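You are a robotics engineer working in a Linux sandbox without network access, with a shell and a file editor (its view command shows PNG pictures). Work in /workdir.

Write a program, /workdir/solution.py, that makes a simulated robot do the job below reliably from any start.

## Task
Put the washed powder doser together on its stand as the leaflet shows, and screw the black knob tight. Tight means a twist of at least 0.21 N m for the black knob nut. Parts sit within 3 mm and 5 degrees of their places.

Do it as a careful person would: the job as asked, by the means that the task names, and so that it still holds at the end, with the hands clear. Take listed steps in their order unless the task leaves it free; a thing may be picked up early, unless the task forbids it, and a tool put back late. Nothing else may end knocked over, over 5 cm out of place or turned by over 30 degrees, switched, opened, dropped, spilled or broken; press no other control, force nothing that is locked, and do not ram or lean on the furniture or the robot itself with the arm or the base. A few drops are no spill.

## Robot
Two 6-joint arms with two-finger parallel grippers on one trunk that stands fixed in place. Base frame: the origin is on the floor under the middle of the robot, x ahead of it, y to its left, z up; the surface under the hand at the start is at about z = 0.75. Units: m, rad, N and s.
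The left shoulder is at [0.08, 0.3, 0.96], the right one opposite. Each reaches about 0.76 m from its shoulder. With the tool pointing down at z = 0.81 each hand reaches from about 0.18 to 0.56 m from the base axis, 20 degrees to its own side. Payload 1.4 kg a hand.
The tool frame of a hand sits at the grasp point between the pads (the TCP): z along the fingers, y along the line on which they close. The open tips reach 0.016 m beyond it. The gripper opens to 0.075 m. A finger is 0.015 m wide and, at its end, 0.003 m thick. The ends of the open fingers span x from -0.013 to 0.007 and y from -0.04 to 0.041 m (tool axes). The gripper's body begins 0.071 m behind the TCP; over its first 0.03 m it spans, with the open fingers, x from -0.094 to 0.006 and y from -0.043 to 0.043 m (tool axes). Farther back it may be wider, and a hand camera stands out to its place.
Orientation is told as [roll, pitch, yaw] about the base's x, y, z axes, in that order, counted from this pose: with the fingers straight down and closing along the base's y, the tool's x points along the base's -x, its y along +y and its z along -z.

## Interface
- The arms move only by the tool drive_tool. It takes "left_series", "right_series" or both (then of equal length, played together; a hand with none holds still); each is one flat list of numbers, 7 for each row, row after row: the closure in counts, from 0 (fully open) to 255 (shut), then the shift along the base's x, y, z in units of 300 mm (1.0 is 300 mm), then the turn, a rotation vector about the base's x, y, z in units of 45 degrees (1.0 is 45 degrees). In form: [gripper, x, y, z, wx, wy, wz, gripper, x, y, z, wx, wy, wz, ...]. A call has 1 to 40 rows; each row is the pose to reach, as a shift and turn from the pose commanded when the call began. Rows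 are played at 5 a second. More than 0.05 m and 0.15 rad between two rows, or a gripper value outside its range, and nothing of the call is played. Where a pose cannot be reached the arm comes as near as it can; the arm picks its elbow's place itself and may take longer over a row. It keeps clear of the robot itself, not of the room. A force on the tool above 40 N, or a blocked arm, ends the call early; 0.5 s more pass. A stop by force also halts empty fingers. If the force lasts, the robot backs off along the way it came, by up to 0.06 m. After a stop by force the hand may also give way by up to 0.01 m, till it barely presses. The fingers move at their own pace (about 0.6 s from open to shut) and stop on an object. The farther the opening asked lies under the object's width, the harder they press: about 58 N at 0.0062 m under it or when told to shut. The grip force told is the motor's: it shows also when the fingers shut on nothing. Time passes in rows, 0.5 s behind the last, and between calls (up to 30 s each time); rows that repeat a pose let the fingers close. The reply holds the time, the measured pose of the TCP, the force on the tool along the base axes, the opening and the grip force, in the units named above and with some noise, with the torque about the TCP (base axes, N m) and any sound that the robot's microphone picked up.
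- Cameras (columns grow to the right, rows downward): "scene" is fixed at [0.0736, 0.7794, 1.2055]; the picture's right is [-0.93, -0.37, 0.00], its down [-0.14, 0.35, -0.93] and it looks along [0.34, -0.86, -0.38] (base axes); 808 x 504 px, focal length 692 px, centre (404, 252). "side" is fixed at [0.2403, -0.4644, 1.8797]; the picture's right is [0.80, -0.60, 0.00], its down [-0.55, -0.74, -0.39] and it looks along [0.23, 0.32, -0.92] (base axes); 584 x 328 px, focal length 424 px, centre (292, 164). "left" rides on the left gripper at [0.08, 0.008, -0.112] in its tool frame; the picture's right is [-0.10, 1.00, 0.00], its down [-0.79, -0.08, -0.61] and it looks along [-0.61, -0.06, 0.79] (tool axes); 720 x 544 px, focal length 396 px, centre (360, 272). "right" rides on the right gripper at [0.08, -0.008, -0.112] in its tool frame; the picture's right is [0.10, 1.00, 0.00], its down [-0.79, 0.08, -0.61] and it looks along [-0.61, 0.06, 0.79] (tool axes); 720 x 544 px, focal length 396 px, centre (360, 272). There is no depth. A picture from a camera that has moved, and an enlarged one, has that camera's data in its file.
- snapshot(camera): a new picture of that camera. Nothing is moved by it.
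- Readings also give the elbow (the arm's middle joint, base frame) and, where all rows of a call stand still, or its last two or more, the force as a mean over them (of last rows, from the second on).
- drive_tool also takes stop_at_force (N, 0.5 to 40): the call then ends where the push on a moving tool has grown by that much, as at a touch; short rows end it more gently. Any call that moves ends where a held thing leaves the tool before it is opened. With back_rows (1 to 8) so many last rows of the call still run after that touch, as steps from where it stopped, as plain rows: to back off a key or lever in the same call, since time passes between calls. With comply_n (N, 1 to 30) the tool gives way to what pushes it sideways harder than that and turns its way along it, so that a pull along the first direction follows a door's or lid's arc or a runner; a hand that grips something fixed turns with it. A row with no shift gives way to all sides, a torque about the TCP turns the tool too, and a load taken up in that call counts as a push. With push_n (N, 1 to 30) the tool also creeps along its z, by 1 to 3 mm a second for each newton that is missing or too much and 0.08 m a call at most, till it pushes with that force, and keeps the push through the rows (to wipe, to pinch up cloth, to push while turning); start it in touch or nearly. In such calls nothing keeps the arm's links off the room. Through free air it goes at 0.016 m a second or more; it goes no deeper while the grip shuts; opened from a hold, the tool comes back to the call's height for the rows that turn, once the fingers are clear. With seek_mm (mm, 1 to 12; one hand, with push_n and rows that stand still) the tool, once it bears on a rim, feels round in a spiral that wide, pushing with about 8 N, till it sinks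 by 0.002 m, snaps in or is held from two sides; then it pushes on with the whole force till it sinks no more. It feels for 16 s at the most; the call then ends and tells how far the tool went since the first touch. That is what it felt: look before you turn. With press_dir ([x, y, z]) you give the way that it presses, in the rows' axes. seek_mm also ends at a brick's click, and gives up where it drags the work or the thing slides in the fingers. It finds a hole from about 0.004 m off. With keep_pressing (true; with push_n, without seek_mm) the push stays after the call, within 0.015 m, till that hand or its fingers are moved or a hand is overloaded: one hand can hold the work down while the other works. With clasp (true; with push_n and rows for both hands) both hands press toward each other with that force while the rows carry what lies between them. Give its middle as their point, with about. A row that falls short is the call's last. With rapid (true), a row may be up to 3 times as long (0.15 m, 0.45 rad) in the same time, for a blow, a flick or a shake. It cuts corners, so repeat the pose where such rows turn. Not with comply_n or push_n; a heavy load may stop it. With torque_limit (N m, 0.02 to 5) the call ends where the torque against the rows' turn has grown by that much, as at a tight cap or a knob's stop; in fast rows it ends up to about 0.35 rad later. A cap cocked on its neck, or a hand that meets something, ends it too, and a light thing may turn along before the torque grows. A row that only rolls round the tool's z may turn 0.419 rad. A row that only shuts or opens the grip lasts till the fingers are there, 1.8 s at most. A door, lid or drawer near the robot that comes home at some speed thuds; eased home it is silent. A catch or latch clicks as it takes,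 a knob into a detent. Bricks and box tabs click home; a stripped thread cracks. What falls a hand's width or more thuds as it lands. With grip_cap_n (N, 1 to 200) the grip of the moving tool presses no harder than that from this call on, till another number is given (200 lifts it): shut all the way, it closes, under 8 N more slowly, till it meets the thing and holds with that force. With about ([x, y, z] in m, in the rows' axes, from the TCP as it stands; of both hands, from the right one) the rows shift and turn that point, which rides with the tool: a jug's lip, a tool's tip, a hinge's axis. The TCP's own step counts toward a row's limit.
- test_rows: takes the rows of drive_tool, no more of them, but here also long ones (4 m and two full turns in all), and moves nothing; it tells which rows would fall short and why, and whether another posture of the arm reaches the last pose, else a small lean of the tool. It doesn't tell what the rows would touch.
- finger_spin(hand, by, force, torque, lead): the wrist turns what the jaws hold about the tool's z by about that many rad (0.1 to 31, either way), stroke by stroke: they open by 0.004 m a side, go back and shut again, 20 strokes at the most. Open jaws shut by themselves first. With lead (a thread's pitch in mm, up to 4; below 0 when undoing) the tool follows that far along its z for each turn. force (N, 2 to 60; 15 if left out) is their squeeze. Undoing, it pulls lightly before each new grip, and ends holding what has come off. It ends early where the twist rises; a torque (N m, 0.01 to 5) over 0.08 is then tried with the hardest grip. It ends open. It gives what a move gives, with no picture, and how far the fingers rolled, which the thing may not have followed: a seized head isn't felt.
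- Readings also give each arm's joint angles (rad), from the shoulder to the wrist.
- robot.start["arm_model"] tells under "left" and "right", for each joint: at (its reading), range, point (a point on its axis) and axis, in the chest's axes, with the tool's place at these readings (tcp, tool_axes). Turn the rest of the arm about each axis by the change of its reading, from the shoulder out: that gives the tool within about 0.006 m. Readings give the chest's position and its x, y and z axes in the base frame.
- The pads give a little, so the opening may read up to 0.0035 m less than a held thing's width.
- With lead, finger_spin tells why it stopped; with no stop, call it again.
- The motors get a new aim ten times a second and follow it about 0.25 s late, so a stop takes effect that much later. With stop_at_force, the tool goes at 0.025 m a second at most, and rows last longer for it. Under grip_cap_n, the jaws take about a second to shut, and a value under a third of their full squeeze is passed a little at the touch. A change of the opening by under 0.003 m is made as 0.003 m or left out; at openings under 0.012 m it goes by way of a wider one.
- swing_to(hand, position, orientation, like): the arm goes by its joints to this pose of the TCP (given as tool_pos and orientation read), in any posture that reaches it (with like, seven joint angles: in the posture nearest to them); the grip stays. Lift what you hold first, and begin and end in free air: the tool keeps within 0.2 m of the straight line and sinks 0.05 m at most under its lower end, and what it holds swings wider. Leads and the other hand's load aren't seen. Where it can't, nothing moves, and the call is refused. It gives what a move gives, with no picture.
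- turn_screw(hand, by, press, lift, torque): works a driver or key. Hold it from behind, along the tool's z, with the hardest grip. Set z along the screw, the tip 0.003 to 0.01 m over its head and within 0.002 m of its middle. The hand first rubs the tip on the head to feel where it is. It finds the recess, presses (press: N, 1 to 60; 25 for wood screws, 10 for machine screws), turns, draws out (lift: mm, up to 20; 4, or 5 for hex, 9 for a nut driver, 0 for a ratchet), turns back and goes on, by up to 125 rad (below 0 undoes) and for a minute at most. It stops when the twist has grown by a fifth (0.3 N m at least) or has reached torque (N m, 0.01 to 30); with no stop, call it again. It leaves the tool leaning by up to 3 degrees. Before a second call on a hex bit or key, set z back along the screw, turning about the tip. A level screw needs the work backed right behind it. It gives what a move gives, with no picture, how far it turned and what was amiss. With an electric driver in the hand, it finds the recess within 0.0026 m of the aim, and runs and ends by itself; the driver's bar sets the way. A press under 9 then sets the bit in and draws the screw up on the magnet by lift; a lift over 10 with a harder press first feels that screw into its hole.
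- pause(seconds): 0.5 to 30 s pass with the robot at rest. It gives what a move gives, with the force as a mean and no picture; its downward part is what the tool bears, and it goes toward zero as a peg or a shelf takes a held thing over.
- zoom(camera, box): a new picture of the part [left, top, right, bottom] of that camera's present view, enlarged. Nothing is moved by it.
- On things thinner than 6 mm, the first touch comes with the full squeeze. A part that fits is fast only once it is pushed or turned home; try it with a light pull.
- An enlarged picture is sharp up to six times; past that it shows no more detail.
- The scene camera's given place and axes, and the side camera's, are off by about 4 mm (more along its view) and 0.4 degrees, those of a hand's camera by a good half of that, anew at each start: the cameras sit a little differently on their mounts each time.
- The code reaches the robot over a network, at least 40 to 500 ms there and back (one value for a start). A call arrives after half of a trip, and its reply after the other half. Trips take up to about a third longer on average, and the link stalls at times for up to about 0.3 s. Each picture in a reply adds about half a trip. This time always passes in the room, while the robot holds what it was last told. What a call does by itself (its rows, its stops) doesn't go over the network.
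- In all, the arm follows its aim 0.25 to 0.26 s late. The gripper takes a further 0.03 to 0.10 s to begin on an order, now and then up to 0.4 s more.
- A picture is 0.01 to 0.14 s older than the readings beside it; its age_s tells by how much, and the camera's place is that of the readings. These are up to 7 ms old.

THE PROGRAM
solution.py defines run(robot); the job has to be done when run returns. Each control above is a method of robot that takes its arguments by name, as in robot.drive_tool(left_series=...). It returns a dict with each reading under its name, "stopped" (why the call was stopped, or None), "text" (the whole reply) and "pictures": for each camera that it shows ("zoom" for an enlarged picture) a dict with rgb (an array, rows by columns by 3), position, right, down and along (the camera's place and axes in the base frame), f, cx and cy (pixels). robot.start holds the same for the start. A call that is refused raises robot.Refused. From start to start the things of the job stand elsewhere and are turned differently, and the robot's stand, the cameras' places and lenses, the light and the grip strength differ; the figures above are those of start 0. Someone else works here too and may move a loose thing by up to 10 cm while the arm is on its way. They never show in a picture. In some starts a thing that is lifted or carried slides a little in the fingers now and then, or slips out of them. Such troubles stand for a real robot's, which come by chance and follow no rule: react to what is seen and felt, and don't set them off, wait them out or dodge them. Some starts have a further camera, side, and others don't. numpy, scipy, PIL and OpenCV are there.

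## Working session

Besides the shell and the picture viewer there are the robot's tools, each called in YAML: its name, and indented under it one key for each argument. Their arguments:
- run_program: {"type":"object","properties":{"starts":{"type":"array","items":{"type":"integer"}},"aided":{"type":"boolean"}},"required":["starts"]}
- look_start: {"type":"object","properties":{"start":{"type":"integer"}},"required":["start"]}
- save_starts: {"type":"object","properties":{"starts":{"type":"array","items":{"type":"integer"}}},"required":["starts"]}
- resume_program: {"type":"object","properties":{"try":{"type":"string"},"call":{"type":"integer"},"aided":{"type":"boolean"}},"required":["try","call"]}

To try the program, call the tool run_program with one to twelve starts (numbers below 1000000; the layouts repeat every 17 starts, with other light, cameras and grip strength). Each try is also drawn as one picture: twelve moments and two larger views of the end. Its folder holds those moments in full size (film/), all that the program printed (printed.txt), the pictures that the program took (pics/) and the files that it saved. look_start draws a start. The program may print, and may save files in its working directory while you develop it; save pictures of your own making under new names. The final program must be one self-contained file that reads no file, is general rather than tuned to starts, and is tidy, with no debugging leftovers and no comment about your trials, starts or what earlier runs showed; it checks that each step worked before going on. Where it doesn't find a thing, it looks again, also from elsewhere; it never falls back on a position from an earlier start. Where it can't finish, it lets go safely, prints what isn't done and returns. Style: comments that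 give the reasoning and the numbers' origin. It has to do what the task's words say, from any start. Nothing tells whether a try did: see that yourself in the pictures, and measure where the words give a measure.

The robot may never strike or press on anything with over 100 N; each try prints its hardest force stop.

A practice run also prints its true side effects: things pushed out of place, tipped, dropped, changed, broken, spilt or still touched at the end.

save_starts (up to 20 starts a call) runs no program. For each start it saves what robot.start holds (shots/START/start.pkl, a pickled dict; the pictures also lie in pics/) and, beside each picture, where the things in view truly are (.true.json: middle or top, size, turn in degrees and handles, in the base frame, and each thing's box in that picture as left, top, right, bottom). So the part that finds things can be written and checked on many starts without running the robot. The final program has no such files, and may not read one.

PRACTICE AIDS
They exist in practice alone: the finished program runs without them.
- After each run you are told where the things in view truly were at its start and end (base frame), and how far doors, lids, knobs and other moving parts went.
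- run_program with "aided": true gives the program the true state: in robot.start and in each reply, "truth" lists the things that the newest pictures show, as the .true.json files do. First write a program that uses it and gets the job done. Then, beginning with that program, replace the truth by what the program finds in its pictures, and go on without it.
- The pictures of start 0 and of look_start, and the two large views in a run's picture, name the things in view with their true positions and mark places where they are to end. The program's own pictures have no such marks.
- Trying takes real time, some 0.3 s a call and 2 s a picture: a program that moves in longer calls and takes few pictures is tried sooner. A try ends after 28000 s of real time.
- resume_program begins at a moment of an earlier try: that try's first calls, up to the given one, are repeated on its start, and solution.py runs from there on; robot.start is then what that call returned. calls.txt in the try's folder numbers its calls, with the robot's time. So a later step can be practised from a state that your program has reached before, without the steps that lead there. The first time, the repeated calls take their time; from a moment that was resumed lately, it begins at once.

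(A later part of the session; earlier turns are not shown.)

View /tmp/a.jpg

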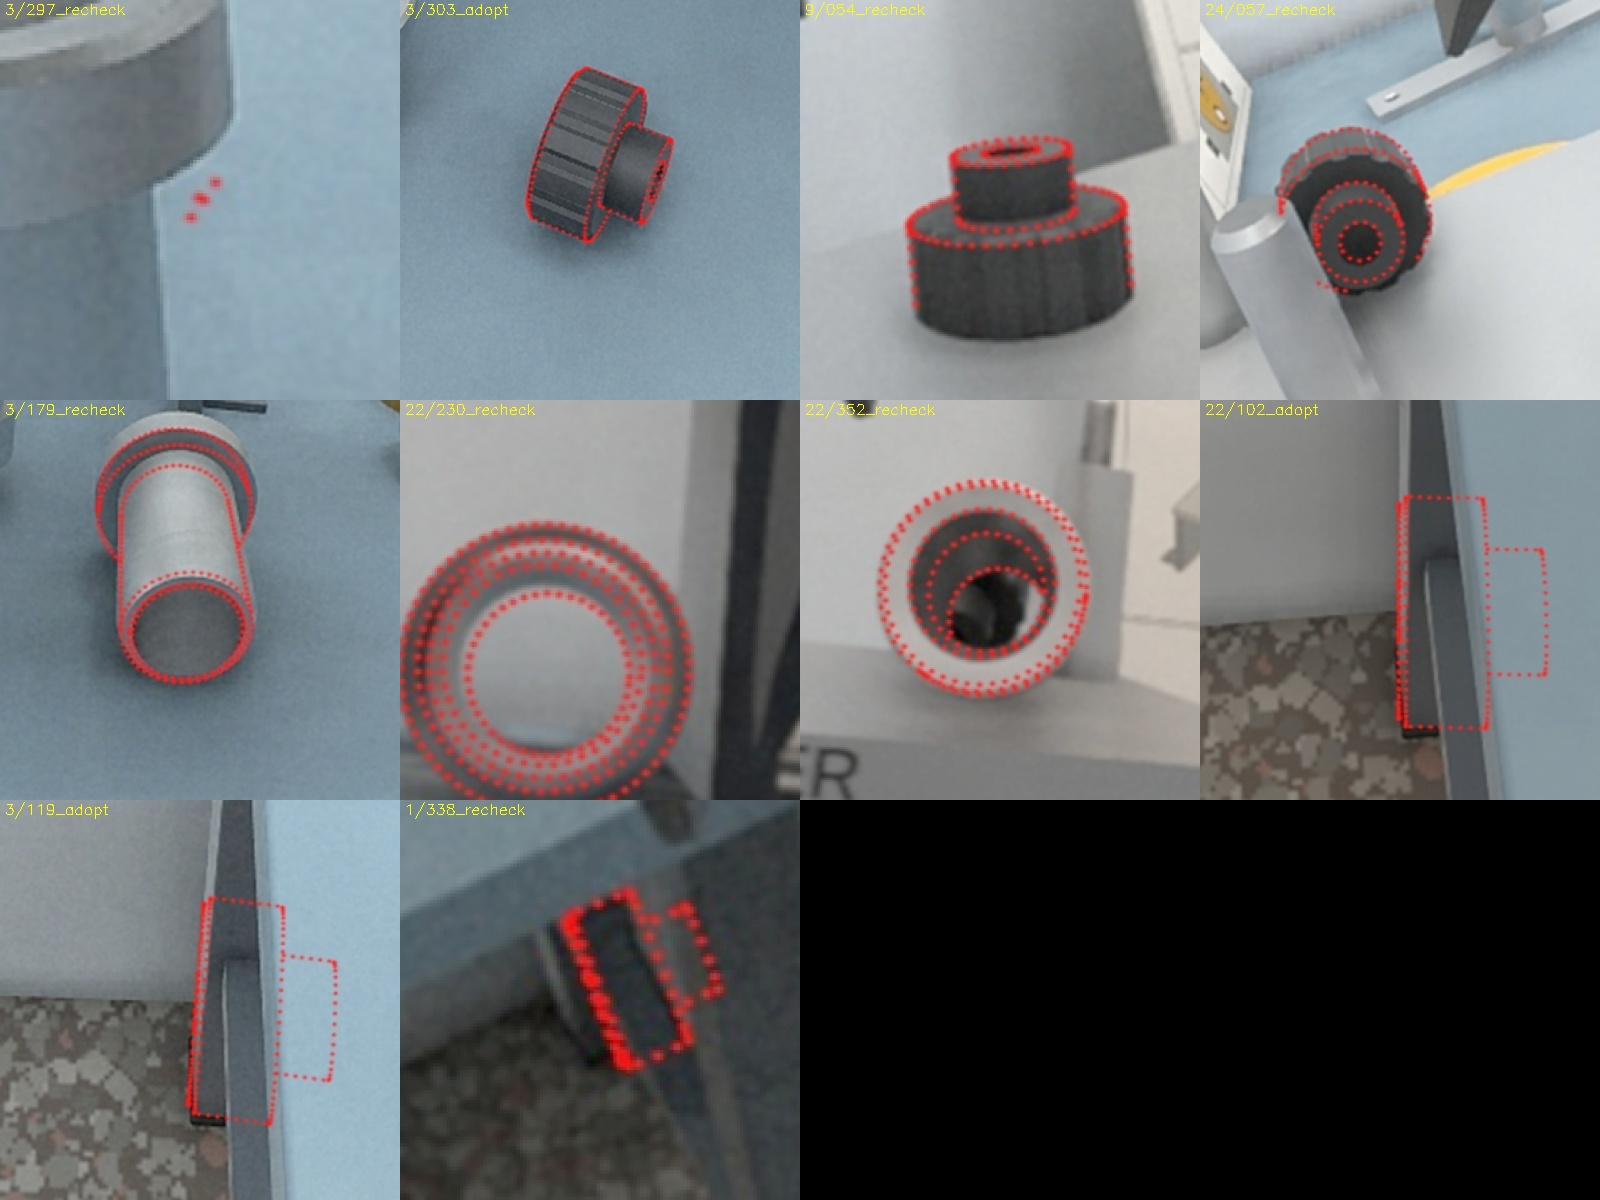

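```bash
cd /workdir && wc -l src/*.py && cat src/1_shapes.py
```

```text
   366 src/1_shapes.py
   400 src/2_vision.py
   288 src/3_arm.py
   390 src/4_workplace.py
   251 src/5_handling.py
   375 src/6_job.py
  2070 total
"""Put the powder doser together on its stand and screw the black knob tight.

The leaflet's order is: spout, white wear plate, blue wheel, three cups, yellow top plate,
hopper, knob.  The fits have about 0.25 mm of play and 1 mm chamfers, while the arms' readings
are millimetres and degrees off.  So all is done by sight: models of the parts are fitted to the
edges in the hand cameras' pictures, one hand watching while the other one puts a part in.

Units are m, rad and N, except in the parts' drawings, which are in mm.  A pose is a 4 x 4 matrix.
"""
import collections
import contextlib
import copy
import functools
import itertools

import cv2
import numpy as np
from scipy.spatial import ConvexHull

MM = 1e-3
DEG = np.pi / 180
TABLE = 0.75                       # the table's height; the arms are calibrated to agree with it
UP = np.array([0.0, 0.0, 1.0])
DOWN = np.diag([-1.0, 1.0, -1.0])  # the tool's axes at orientation [0, 0, 0]


class Trouble(Exception):
    """A try has failed; the next one may do better."""


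class Impasse(Exception):
    """The job can't be finished."""


# ---------------------------------------------------------------------------------------- poses

def turn(vector):
    return cv2.Rodrigues(np.asarray(vector, float))[0]


def turn_vector(R):
    """Inverse of turn(); cv2's own rounds tiny turns to zero."""
    axis = np.array([R[2, 1] - R[1, 2], R[0, 2] - R[2, 0], R[1, 0] - R[0, 1]]) / 2
    sine, cosine = np.linalg.norm(axis), (np.trace(R) - 1) / 2
    if sine < 1e-4:
        return axis if cosine > 0 else cv2.Rodrigues(np.ascontiguousarray(R))[0].ravel()
    return axis / sine * np.arctan2(sine, cosine)


def pose(position=(0, 0, 0), R=None):
    T = np.eye(4)
    T[:3, 3] = position
    if R is not None:
        T[:3, :3] = R
    return T


def upright(position, yaw=0.0):
    return pose(position, turn(UP * yaw))


def spin(yaw):
    return upright((0, 0, 0), yaw)


def inverse(T):
    return pose(-T[:3, :3].T @ T[:3, 3], T[:3, :3].T)


def apply(T, points):
    return points @ T[:3, :3].T + T[:3, 3]


def shifted(T, shift):
    return pose(T[:3, 3] + shift, T[:3, :3])


def nudged(T, step):
    """T shifted by step[:3] and turned about its own origin by step[3:], both in base axes."""
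    return pose(T[:3, 3] + step[:3], turn(step[3:]) @ T[:3, :3])


def step_between(start, end):
    return np.r_[end[:3, 3] - start[:3, 3], turn_vector(end[:3, :3] @ start[:3, :3].T)]


def yaw_of(T):
    """The turn about the vertical that is left when the lean is taken out."""
    return np.arctan2(T[1, 0] - T[0, 1], T[0, 0] + T[1, 1])


def lean_of(T):
    return np.arccos(np.clip(T[2, 2], -1, 1))


def wrapped(angle, period=2 * np.pi):
    return (angle + period / 2) % period - period / 2


def heading(azimuth):
    return np.array([np.cos(azimuth), np.sin(azimuth), 0.0])


def tool_axes(azimuth, tilt):
    """Fingers closing level, pointing toward azimuth and tilted up from straight down."""
    return turn(UP * azimuth) @ turn([0, -tilt, 0]) @ DOWN


def cross(a, b):
    """np.cross along the last axis, without its overhead."""
    return a[..., [1, 2, 0]] * b[..., [2, 0, 1]] - a[..., [2, 0, 1]] * b[..., [1, 2, 0]]


# --------------------------------------------------------------------------------------- shapes

class Shape:
    """A solid made of upright turned pieces, bores through them, and convex blocks.

    A turned piece or bore is (x, y, [(z, radius), ...]); a block is a list of corners.
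    The solid's visible edges are its rings, its boxes' edges, the given lines and its outline.
    """
    PITCH = 0.5 * MM  # spacing of the points kept along an edge

    def __init__(self, turned=(), bores=(), boxes=(), blocks=(), lines=()):
        cones, runs = [], []
        for sign, pieces in ((1, turned), (-1, bores)):
            for x, y, profile in pieces:
                cones += [(x, y, z0, z1, r0, r1, sign / MM)
                          for (z0, r0), (z1, r1) in zip(profile, profile[1:]) if z1 > z0]
                runs += [self.ring(x * MM, y * MM, z * MM, r * MM) for z, r in profile]
        self.cones = np.array(cones, float).reshape(-1, 7) * MM
        blocks, lines = list(blocks), list(lines)
        for low, high in boxes:
            corners = np.array(list(itertools.product(*zip(low, high))))
            blocks.append(corners)
            lines += [(a, b) for a, b in itertools.combinations(corners, 2) if np.sum(a != b) == 1]
        self.blocks = [np.unique(ConvexHull(np.array(b) * MM).equations.round(7), axis=0) for b in blocks]
        self.runs = runs + [self.line(np.array(a) * MM, np.array(b) * MM) for a, b in lines]
        corners = [np.array(b) * MM for b in blocks] + [points for points, _ in self.runs]
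        low, high = np.vstack(corners).min(0), np.vstack(corners).max(0)
        self.middle, self.extent, self.height = (low + high) / 2, np.linalg.norm(high - low) / 2, high[2]
        self.points = np.vstack([points[::12] for points, _ in self.runs] or corners)

    @classmethod
    def ring(cls, x, y, z, radius):
        count = int(2 * np.pi * radius / cls.PITCH)
        angle = np.arange(count) * 2 * np.pi / count
        c, s = np.cos(angle), np.sin(angle)
        return np.c_[x + radius * c, y + radius * s, z + 0 * c], np.c_[-s, c, 0 * c]

    @classmethod
    def line(cls, a, b):
        length = np.linalg.norm(b - a)
        count = max(1, int(length / cls.PITCH))
        return a + np.outer((np.arange(count) + 0.5) / count, b - a), np.tile((b - a) / length, (count, 1))

    def edges(self, eye, spacing):
        """Points and tangents on all edges as they lie for this eye, hidden ones included."""
        runs = list(self.runs)
        for x, y, z0, z1, r0, r1, sign in self.cones:
            if sign < 0 or z1 - z0 < 3 * MM:
                continue
            away = np.hypot(eye[0] - x, eye[1] - y)
            grazing = (r0 + (r1 - r0) / (z1 - z0) * (eye[2] - z0)) / max(away, MM)
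            if abs(grazing) < 1:
                for side in (-1, 1):
                    out = heading(np.arctan2(eye[1] - y, eye[0] - x) + side * np.arccos(grazing))
                    runs.append(self.line([x, y, z0] + r0 * out, [x, y, z1] + r1 * out))
        stride = max(1, round(spacing / self.PITCH))
        return tuple(np.vstack([run[k][stride // 2::stride] for run in runs]) for k in (0, 1))

    def thickness(self, points, eye):
        """How much of the solid lies between each point and the eye."""
        way = eye - points
        length = np.linalg.norm(way, axis=1)
        way = way / length[:, None]
        way[np.abs(way) < 1e-9] = 1e-9
        total = np.zeros(len(points))
        if len(self.cones):
            x, y, z0, z1, r0, r1, sign = self.cones.T[:, :, None]
            (px, py, pz), (dx, dy, dz) = points.T, way.T
            slope = (r1 - r0) / (z1 - z0)
            radius, growth = r0 + slope * (pz - z0), slope * dz
            a = dx * dx + dy * dy - growth ** 2
            a[np.abs(a) < 1e-12] = 1e-12
            b = (px - x) * dx + (py - y) * dy - radius * growth
            root = np.sqrt(np.maximum(b * b - a * ((px - x) ** 2 + (py - y) ** 2 - radius ** 2), 0))
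            first, last = -b / a - root / np.abs(a), -b / a + root / np.abs(a)
            # A ray steeper than the cone's flank stays inside it toward the cone's wide end.
            enter = np.where(a > 0, first, np.where(growth > 0, last, -np.inf))
            leave = np.where(a > 0, last, np.where(growth > 0, np.inf, first))
            ends = (z0 - pz) / dz, (z1 - pz) / dz
            enter = np.maximum(np.maximum(enter, np.minimum(*ends)), 0)
            leave = np.minimum(np.minimum(leave, np.maximum(*ends)), length)
            total += (sign * np.maximum(leave - enter, 0)).sum(0)
        for planes in self.blocks:
            rate = way @ planes[:, :3].T
            rate[np.abs(rate) < 1e-9] = 1e-9
            reach = -(points @ planes[:, :3].T + planes[:, 3] + 1e-6) / rate
            enter = np.maximum(np.where(rate < 0, reach, 0).max(1), 0)
            leave = np.minimum(np.where(rate > 0, reach, np.inf).min(1), length)
            total += np.maximum(leave - enter, 0)
        return total

    def clearance(self, points):
        """Each point's distance from the solid with its bores filled; below 0 inside."""
        least = np.inf
        outer = self.cones[self.cones[:, 6] > 0]
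        if len(outer):
            x, y, z0, z1, r0, r1, _ = outer.T[:, :, None]
            px, py, pz = points.T
            aside = np.hypot(px - x, py - y) - (r0 + (r1 - r0) * np.clip((pz - z0) / (z1 - z0), 0, 1))
            above = np.maximum(z0 - pz, pz - z1)
            least = (np.hypot(np.maximum(aside, 0), np.maximum(above, 0))
                     + np.minimum(np.maximum(aside, above), 0)).min(0)
        for planes in self.blocks:
            least = np.minimum(least, (points @ planes[:, :3].T + planes[:, 3]).max(1))
        return least


def chamfered_bore(x, y, radius, low, high, chamfer=1.0):
    return x, y, [(low, radius + chamfer), (low + chamfer, radius), (high - chamfer, radius),
                  (high, radius + chamfer)]


# The drawings were measured by fitting them to enlarged pictures (good to about 0.1 mm).
# A part's origin is the middle of its underside.  The stand's is the foot of its spindle, with
# x to the right and y to the rear as the leaflet shows it.
STAND_HEIGHT = 85 * MM
CUP_HOLES = [(0.0, -40.0), (34.64, 20.0), (-34.64, 20.0)]  # on a circle of 40 mm, one in front
STAND = Shape(
    turned=[(0, 0, [(0, 5), (56.1, 5), (57.5, 3.6)]),
            (-86, 40, [(0, 9), (45.5, 9), (45.5, 4), (58, 4), (59.3, 2.7)]),
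            (86, 40, [(0, 9), (45.5, 9), (45.5, 3.7), (62.5, 3.7)])],
    bores=[chamfered_bore(0, -40, 12.25, -8, 0)],
    boxes=[((-102, -70, -8), (102, 70, 0)),
           ((-102, -60, -85), (-94, 60, -8)), ((94, -60, -85), (102, 60, -8))])
# Behind the stand the leaflet leans back and the powder tubs stand; the hands keep out of there.
BACKDROP = Shape(blocks=[[(x, y, z) for x in (40, 650) for y, z in ((88, -85), (185, 225), (260, 225), (260, -85))],
                         list(itertools.product((-650, 40), (103, 260), (-85, 32)))])


class Kind:
    """A kind of part: its shape, how it is held and how it goes onto the stand (all in mm).

    face:   height and radii of rings on its top, by which it is looked for
    grips:  radius of the round that is gripped, height of the fingertips, top of that round
    seat:   where its origin ends up on the stand
    entry:  how far above the seat it first meets what it fits on or in
    period: the turn after which it looks the same; None if it is round
    key:    how far from its axis it has to fit on something, so that its turn matters
    rests:  the leans (degrees, about its x) at which its outline lets it lie when it has toppled
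    """

    def __init__(self, name, shape, face, grips, seat, entry, period=None, key=0, rests=()):
        self.name, self.shape, self.period, self.key = name, shape, period, key * MM
        self.rests = np.array(rests) * DEG
        self.girth = shape.cones[:, 4:6].max()
        self.face = face[0] * MM, np.array(face[1]) * MM
        self.grips, self.seat, self.entry = np.array(grips) * MM, np.array(seat) * MM, entry * MM

    def resting(self, place, lean=0.0, yaw=0.0):
        """Its pose when it stands or lies with its middle over this place on the table."""
        R = turn(UP * yaw) @ turn([lean, 0, 0])
        return pose(place - R @ self.shape.middle * [1, 1, 0] - UP * (self.shape.points @ R[2]).min(), R)


SPOUT = Kind(
    "outlet spout",
    Shape(turned=[(0, 0, [(0, 10.7), (1.3, 12), (36, 12), (36, 17), (43, 17), (44, 16)])],
          bores=[(0, 0, [(0, 10), (34, 10), (44, 11.9)])]),
    face=(44, [11.9, 16.5]), grips=[(17, 34.5, 43)], seat=(0, -40, -36), entry=36, rests=[82, 180])
WHITE = Kind(
    "white wear plate",
    Shape(turned=[(0, 0, [(0, 64), (8, 64), (8, 12), (28.6, 12), (30, 10.6)])],
          bores=[(0, 0, [(0, 5.25), (30, 5.25)]), chamfered_bore(0, -40, 17.45, 0, 8)]),
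    face=(8, [64]), grips=[(12, 11.5, 28)], seat=(0, 0, 0), entry=57.5, period=2 * np.pi, key=40)
WHEEL = Kind(
    "blue cup wheel",
    Shape(turned=[(0, 0, [(0, 62), (12, 62), (12, 18), (23.4, 18)])],
          bores=[(0, 0, [(0, 12.2), (23.4, 12.2)])] + [chamfered_bore(*c, 13.25, 0, 12) for c in CUP_HOLES]),
    face=(12, [62]), grips=[(18, 13.5, 23.4)], seat=(0, 0, 8), entry=22, period=2 * np.pi / 3, key=15)
CUP = Kind(
    "measuring cup",
    Shape(turned=[(0, 0, [(0, 11.6), (1.4, 13), (11.6, 13), (11.6, 16), (23.6, 16), (23.6, 13),
                          (33.8, 13), (35.2, 11.6)])],
          bores=[(0, 0, [(0, 10.25), (35.2, 10.25)])]),
    face=(35.2, [10.25, 12.3]), grips=[(16, 13.5, 23.6), (13, 25, 33.8)], seat=(0, 0, 8.4), entry=11.6,
    rests=[90])
YELLOW = Kind(
    "yellow top plate",
    Shape(turned=[(0, 0, [(0, 62), (12, 62), (12, 14), (28, 14)])],
          bores=[(0, 0, [(0, 5.2), (28, 5.2)])] + [chamfered_bore(*c, 13.35, 0, 12, 1.2) for c in CUP_HOLES]),
    face=(12, [62]), grips=[(14, 14.5, 28)], seat=(0, 0, 32), entry=25.5, period=2 * np.pi / 3, key=40)
HOPPER = Kind(
    "powder hopper",
    Shape(turned=[(0, 0, [(6, 15.5), (18, 15.5), (52, 36), (82, 36)])],
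          bores=[(0, 0, [(52, 34.8), (82, 34.8)])] + [chamfered_bore(x, 0, 4.25, 0, 6, 0.85) for x in (-86, 86)],
          boxes=[((-100, -18, 0), (100, 18, 6))]),
    face=(82, [35.4]), grips=[(36, 50, 82)], seat=(0, 40, 45.2), entry=17, period=np.pi, key=86,
    rests=[71, 180])
KNOB = Kind(
    "black knob nut",
    Shape(turned=[(0, 0, [(0, 8.6), (9, 8.6), (9, 15.8), (21, 15.8), (22, 14.8)])],
          bores=[(0, 0, [(0, 4.1), (22, 4.1)])]),
    face=(22, [15.3]), grips=[(16, 6, 21), (16, 9, 21)], seat=(86, 40, 58.4), entry=4.1, rests=[90, 51, 180])
THREAD = 7.25 * MM  # the knob's seat is where its thread begins; it is screwed down this far from there
LEAD = 1.25 * MM    # for each turn: M8
ORDER = [SPOUT, WHITE, WHEEL, CUP, CUP, CUP, YELLOW, HOPPER, KNOB]


# The hand, in its tool frame (mm), from the robot's data and from pictures of it.  Each finger
# is a triangular plate, straight on the camera's side (+x) and thickening toward its root.
FULLY_OPEN = 75 * MM
FINGER_SECTIONS = [(16, -5, 3), (-12, -28, 7), (-54, -75, 24), (-71, -94, 26)]  # z, far x, thickness
FINGER_BACK = 7                                                                # near x
HAND_BOXES = [((-94, -43, -85), (8, 43, -54)),     # slides
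              ((-74, -30, -200), (-14, 30, -85)),  # motors
              ((-14, -9, -128), (80, 9, -117))]    # the camera's stalk
CAMERA_CUBE = [(89 + dx, y, -121 + dz) for y in (-20, 20) for dx, dz in ((16, 2), (-2, 16), (-16, -2), (2, -16))]


def finger_blocks(opening, margin=0.0):
    blocks = []
    for side in (-1, 1):
        sections = [[(x, side * (opening / MM / 2 + y), z + margin * (z > 0))
                     for x in (far - margin, FINGER_BACK + margin) for y in (-margin / 2, thick + margin)]
                    for z, far, thick in FINGER_SECTIONS]
        blocks += [a + b for a, b in zip(sections, sections[1:])]
    return blocks


@functools.lru_cache(None)
def hand_shape(opening):
    """What the hand hides in a picture, with a margin for its own uncertain place."""
    boxes = [list(itertools.product(*zip(*box))) for box in HAND_BOXES[:2]]
    return Shape(blocks=finger_blocks(opening, margin=1.5) + boxes)


@functools.lru_cache(None)
def hand_points(opening):
    """Points along the hand's edges, for keeping it clear of things."""
    points = []
    boxes = [list(itertools.product(*zip(*box))) for box in HAND_BOXES]
    for blocks, pitch in ((finger_blocks(opening), 6), (boxes + [CAMERA_CUBE], 16)):
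        for corners in blocks:
            for a, b in itertools.combinations(np.array(corners, float), 2):
                points.append(np.linspace(a, b, 2 + int(np.linalg.norm(b - a) / pitch)))
    points = np.vstack(points)
    return points[np.unique((points / 3).round(), axis=0, return_index=True)[1]] * MM


def finger_outline(opening):
    """The fingers' outline as their own camera sees it, averaged over many camera mountings."""
    lines = []
    for side in (-1, 1):
        y = opening / MM / 2
        for path in ([(-9.4, y, 9), (-19.1, y, -3), (-26.5, y, -15), (-34.8, y, -27)],
                     [(7.3, y + 3, 9), (7.3, y + 5.2, -3), (7.3, y + 6.9, -13), (7.3, y + 11.8, -25),
                      (7.3, y + 17.7, -39), (7.3, y + 23.4, -53)],
                     [(5.3, y, 14.3), (-2.7, y, 14.3)], [(6.3, y + 0.5, 14.6), (6.3, y + 2.5, 14.6)]):
            path = np.array(path) * [1, side, 1]
            lines += list(zip(path, path[1:]))
    return Shape(lines=lines)
```

```bash
cd /workdir && cat src/3_arm.py
```

```text
# ----------------------------------------------------------------------------------------- arms

JOINTS = [0, 1, 3, 4, 5, 6]  # the third of the seven angles in a reading belongs to no joint
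# Friction holds a joint still while its command is within this much of it (measured by moving
# to and fro; each arm goes on learning its own).  At the tool that comes to 8 mm in height.
DEAD_BAND = np.array([4.5, 17, 9, 8, 10, 7]) * 1e-3
STIFFNESS = np.array([80, 80, 80, 10, 10, 10])  # N m a rad, measured by pushing against the stand
RUN_UP = np.array([10, 26, 26, 26, 18, 15]) * 1e-3  # enough for each joint to be sliding steadily
BENT_ELBOW = 0.55  # the arm is straight at 0.24; the last 0.3 rad add only 6 mm of reach
WRIST = np.array([-44, 0, -165]) * MM  # where the last two joints' axes meet, in the tool frame
LONGEST = 0.635    # the wrist can't be farther than this from the shoulder
TRUNK = 0.165      # the robot stops short of poses that bring the hand nearer to its chest's plane
SHORT = "out of reach"  # the robot's words for rows that fall short
# Balls round the hand (tool frame: x, y, z, radius), for keeping the two arms apart.
HAND_BALLS = np.array([(-5, -30, -5, 25), (-5, 30, -5, 25), (-20, -30, -55, 45), (-20, 30, -55, 45),
                       (-65, -25, -65, 45), (-65, 25, -65, 45), (-44, 0, -120, 45),
                       (30, 0, -122, 25), (85, 0, -121, 28)]) * MM


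def from_axes(axes):
    """The turn whose columns are nearest to these three rounded axes."""
    u, _, v = np.linalg.svd(np.array(axes, float).T)
    return u @ v


def camera_pose(picture):
    return pose(picture["position"], from_axes([picture["right"], picture["down"], picture["along"]]))


def eased(count):
    """Fractions of a way, starting and ending slowly; the longest step is 1.5 / count."""
    s = np.arange(1, count + 1) / count
    return s * s * (3 - 2 * s)


class Arm:
    """One arm.  q is its joint angles as read; pose is where its tool truly is.

    The two differ by an offset in each joint's zero and a small one at the flange, which
    Workplace.calibrate() finds.
    """

    def __init__(self, robot, name):
        self.robot, self.name = robot, name
        model = robot.start["arm_model"][name]
        chest = pose(robot.start["chest position"], from_axes(robot.start["chest axes"]))
        self.home, self.limits = np.array(model["at"])[JOINTS], np.array(model["range"])[JOINTS]
        self.pivots = apply(chest, np.array(model["point"])[JOINTS])
        axes = np.array(model["axis"])[JOINTS] @ chest[:3, :3].T
        self.axes = axes / np.linalg.norm(axes, axis=1)[:, None]
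        self.tool = chest @ pose(model["tcp"], from_axes(model["tool_axes"]))
        self.side, self.trunk = np.sign(self.pivots[0, 1]), chest[0, 3] + TRUNK
        self.offsets, self.flange = np.zeros(6), np.zeros(6)
        self.read(robot.start)
        self.given_mount = inverse(self.chain(self.q)[2]) @ camera_pose(robot.start["pictures"][name])
        self.mount = self.given_mount
        self.command, self.closure = self.q, 0.0
        # A joint moves once its command leads it by centre + band or by centre - band.
        self.centre, self.band, self.last_way = np.zeros(6), DEAD_BAND, np.zeros(6)
        self.arrivals = 0  # how often in a row it has come to nearly the same pose
        self.touching = False  # whether its last move was made to end against something
        # The body in the fingers, its pose in the tool frame, and the opening on it.
        self.load, self.grasp, self.width = None, None, None
        self.lens = View(robot.start["pictures"][name], Frame(np.eye(4)))

    # Kinematics

    def chain(self, q):
        """The joints' pivots and axes and the tool's pose, by the robot's own model."""
        R, shift, pivots, axes = np.eye(3), np.zeros(3), [], []
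        for pivot, axis, angle in zip(self.pivots, self.axes, q - self.home):
            pivots.append(R @ pivot + shift)
            axes.append(R @ axis)
            R = R @ turn(axis * angle)
            shift = pivots[-1] - R @ pivot
        return np.array(pivots), np.array(axes), pose(shift, R) @ self.tool

    def jacobian(self, q, point):
        pivots, axes, _ = self.chain(q)
        return np.c_[cross(axes, point - pivots), axes].T

    def unchain(self, T, q):
        """Inverse of chain() by Newton's method from q; None where it finds no answer."""
        for _ in range(14):
            pivots, axes, here = self.chain(q)
            miss = step_between(here, T)
            if np.abs(miss).max() < 1e-5:
                return q
            J = np.c_[cross(axes, here[:3, 3] - pivots), axes].T
            step = np.linalg.solve(J.T @ J + 1e-7 * np.eye(6), J.T @ miss)
            q = q + step / max(1, np.abs(step).max() / 0.5)
        return None

    def pose_at(self, q):
        return self.chain(q + self.offsets)[2] @ nudged(np.eye(4), self.flange)

    @property
    def pose(self):
        return self.pose_at(self.q)

    def bearing(self, point):
        return np.arctan2(point[1] - self.pivots[0, 1], point[0] - self.pivots[0, 0])

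    def leeway(self, q):
        """How far the joints are from the ends of their useful ranges."""
        return min((q - self.limits[:, 0]).min() - 0.06, (self.limits[:, 1] - q).min() - 0.06, q[2] - BENT_ELBOW)

    def angles(self, T, near=None, slack=0.0):
        """The angles that put the tool truly at T, or None if that is out of reach."""
        if np.linalg.norm(apply(T, WRIST) - self.pivots[1]) > LONGEST:
            return None
        if near is None:
            near = np.r_[self.bearing(T[:3, 3]) * self.axes[0, 2], self.home[1:3], 0.5, self.home[4:]]
        q = self.unchain(T @ inverse(nudged(np.eye(4), self.flange)), near + self.offsets)
        return None if q is None or self.leeway(q - self.offsets) < -slack else q - self.offsets

    def balls(self, q):
        """Middles and radii of balls that cover the arm from the elbow on, and its load."""
        pivots, _, T = self.chain(q + self.offsets)
        links = np.vstack([np.linspace(pivots[2], pivots[3], 6), pivots[4:]])
        middles, radii = [links, apply(T, HAND_BALLS[:, :3])], [np.full(len(links), 0.05), HAND_BALLS[:, 3]]
        if self.load:
            middles.append([apply(T @ self.grasp, self.load.shape.middle)])
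            radii.append([0.8 * self.load.shape.extent])
        return np.vstack(middles), np.concatenate(radii)

    def meets_trunk(self, q):
        middles, radii = self.balls(q)
        return (middles[3:, 0] - radii[3:]).min() < self.trunk  # the elbow passes over it

    # Readings

    def read(self, reply):
        roll, pitch, yaw = reply[self.name + "_orientation"]
        T = pose(reply[self.name + "_tool_pos"], turn([0, 0, yaw]) @ turn([0, pitch, 0]) @ turn([roll, 0, 0]) @ DOWN)
        self.q = np.array(reply[self.name + "_joint angles"])[JOINTS]
        self.refine(T)
        self.opening = reply[self.name + "_gripper_width"]
        self.torque = np.array(reply[self.name + "_wrist_torque"])

    def refine(self, T):
        """The tool's pose is told more finely than the angles are."""
        q = self.unchain(T, self.q)
        self.q = self.q if q is None else q

    def picture(self, box=None):
        if box is None:
            picture = self.robot.snapshot(camera=self.name)["pictures"][self.name]
        else:
            picture = self.robot.zoom(camera=self.name, box=box)["pictures"]["zoom"]
        self.refine(camera_pose(picture) @ inverse(self.given_mount))
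        return picture

    # Moves

    def play(self, commands, **options):
        """Send these commanded angles as rows.  Returns why the robot stopped, or None."""
        steps, last = [], self.command
        for command in commands:
            way = step_between(self.chain(last)[2], self.chain(command)[2])
            count = 1 + int(max(np.linalg.norm(way[:3]) / 0.045, np.linalg.norm(way[3:]) / 0.14))
            steps += list(np.linspace(last, command, count + 1)[1:])
            last = command
        for first in range(0, len(steps), 40):
            origin, rows = self.chain(self.command)[2], []
            for self.command in steps[first:first + 40]:
                way = step_between(origin, self.chain(self.command)[2])
                rows += [self.closure, *(way[:3] / 0.3), *(way[3:] / (45 * DEG))]
            reply = self.robot.drive_tool(**{self.name + "_series": [float(x) for x in rows]}, **options)
            self.read(reply)
            note_call(self, reply, len(rows) // 7)  #dev
            if reply["stopped"]:  # from then on the robot aims at where it is
                self.command, self.last_way = self.q, np.zeros(6)
                return reply["stopped"]
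            if SHORT in reply["text"]:  # here it keeps the last aim that it dared to go for
                self.command = self.q + np.clip(self.command - self.q, self.centre - self.band, self.centre + self.band)
                return SHORT
        return None

    def learn(self, ways, gain):
        """After a free move: what the joints that moved these ways lag is the edge of their band."""
        lead = self.command - self.q
        surprise = lead - self.centre - ways * self.band
        wider = np.where(ways * self.last_way < 0, ways * surprise, 0)
        self.band = np.clip(self.band + 0.1 * wider, 0.5 * DEAD_BAND, 2.5 * DEAD_BAND)
        self.centre = np.where(ways != 0, self.centre + gain * (lead - self.centre - ways * self.band),
                               np.clip(self.centre, lead - self.band, lead + self.band))
        self.last_way = np.where(ways != 0, ways, self.last_way)

    def follow(self, path, touching=False, **options):
        """Move through these angles, leading each joint by its dead band.

        The path starts from where the arm is, so a push that was left over is given up first.
        A joint that has less than its play (0.003 rad) to go isn't turned round for that.
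        """
        start, commands, ways = self.q, [], np.zeros(6)
        lead = np.clip(self.command - start, self.centre - 1.2 * self.band, self.centre + 1.2 * self.band)
        for k, (before, q) in enumerate(zip([start, *path], path)):
            ahead = path[min(k + 1, len(path) - 1)] - before
            ways = np.where(np.abs(ahead) > 0.003, np.sign(ahead), ways)
            lead = np.where(ways != 0, self.centre + ways * self.band, lead)
            if not commands:  # take up most of the slack first, so that all joints start together
                commands.append(start + 0.8 * lead + 0.2 * (self.command - start))
            commands.append(q + lead)
        stopped = self.play(commands + commands[-1:], **options)
        self.arrivals, self.touching = 0, touching
        if not (touching or stopped):
            self.learn(ways, gain=0.5)
        return stopped

    def straight(self, T, pace=0.012):
        """Angles along the straight way to T, at most pace (m) apart; None if out of reach."""
        start = self.pose
        way = step_between(start, T)
        count = 1 + int(1.5 * max(np.linalg.norm(way[:3]), 0.2 * np.linalg.norm(way[3:])) / pace)
        path = [self.q]
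        for fraction in eased(count):
            path.append(self.angles(nudged(start, fraction * way), path[-1], slack=0.045))
            if path[-1] is None:
                return None
        return path[1:]

    def between(self, start, end):
        """Angles from start to end, all joints together, in rows of about 0.03 m or 0.1 rad."""
        step = step_between(self.pose_at(start), self.pose_at(end))
        length = max(np.linalg.norm(step[:3]), 0.3 * np.linalg.norm(step[3:]), 0.2 * np.abs(end - start).max())
        return list(start + np.outer(eased(2 + int(length / 0.022)), end - start)) if length > MM else []

    def move(self, T, pace=0.012, touching=False):
        path = self.straight(T, pace)
        if path is None:
            raise Trouble("a pose is out of reach")
        return self.follow(path, touching)

    def arrive(self, T, onward=-UP, within=1.0 * MM, tries=3):
        """Come to T precisely, ready to go on in the direction onward.

        Small corrections drown in the joints' friction and play.  So, as on a machine tool, each
        joint backs off and takes a run-up, always from the same side.  That scatters by 0.7 mm
        across the way and twice as much along it; the lag is averaged over the tries.
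        """
        q = self.angles(T, self.q, slack=0.03)
        if q is None:
            raise Trouble("a pose is out of reach")
        J = self.jacobian(q + self.offsets, T[:3, 3])
        rates = np.linalg.solve(J, np.r_[onward * 12 * MM, 0, 0, 0])
        choices = np.array(list(itertools.product((1, -1), repeat=6)))
        moves = choices * RUN_UP @ J[:3].T
        merits = choices @ rates + 0.5 * moves @ onward - np.linalg.norm(cross(moves, onward), axis=1)
        self.touching = False
        ways = self.last_way if self.arrivals and self.last_way.all() else choices[merits.argmax()]
        for _ in range(tries):
            back, lead = q + self.centre - ways * (RUN_UP + self.band), self.centre + ways * self.band
            if self.play([back, back, *(q + lead - np.outer([0.8, 0.45, 0.15, 0, 0], ways * RUN_UP))]):
                return
            self.learn(ways, gain=1 / (1.25 + self.arrivals))
            self.arrivals = min(self.arrivals + 1, 2)
            miss = step_between(self.pose, T)[:3]
            note("arrive", self.name, ways, step_between(self.pose, T) * 1000)  #dev
            if np.linalg.norm(cross(miss, onward)) < within and abs(miss @ onward) < 3 * within:
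                return

    def wiggle(self, push):
        """Press the load straight down with this force, while circling to break the friction.

        A command that just lies deeper won't do: the wrist is so soft that it would push along the fingers.
        """
        J = self.jacobian(self.q + self.offsets, (self.pose @ self.grasp)[:3, 3])
        steps = np.linalg.inv(J)[:, :3]
        start = self.q + self.centre - np.sign(steps[:, 2]) * self.band * (np.abs(steps[:, 2]) > 0.3)
        radii = np.r_[np.linspace(1, 2.5, 4), np.linspace(2.5, 0, 10)] * MM
        self.play([start + steps @ heading(k * np.pi / 3) * radius - J[2] / STIFFNESS * push * min(1, 0.4 + k / 8)
                   for k, radius in enumerate(radii)])
        self.last_way = np.zeros(6)

    def relax(self):
        """Stop pushing on whatever the tool touches."""
        self.last_way = np.zeros(6)
        self.play([self.q + self.centre] * 2)

    def open(self, opening):
        self.closure = 255 * max(0.0, 1 - opening / FULLY_OPEN)
        self.load = None
        self.play([self.command] * 2)

    def shut(self, force):
        self.closure = 255.0
        self.play([self.command] * 3, grip_cap_n=force)
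```

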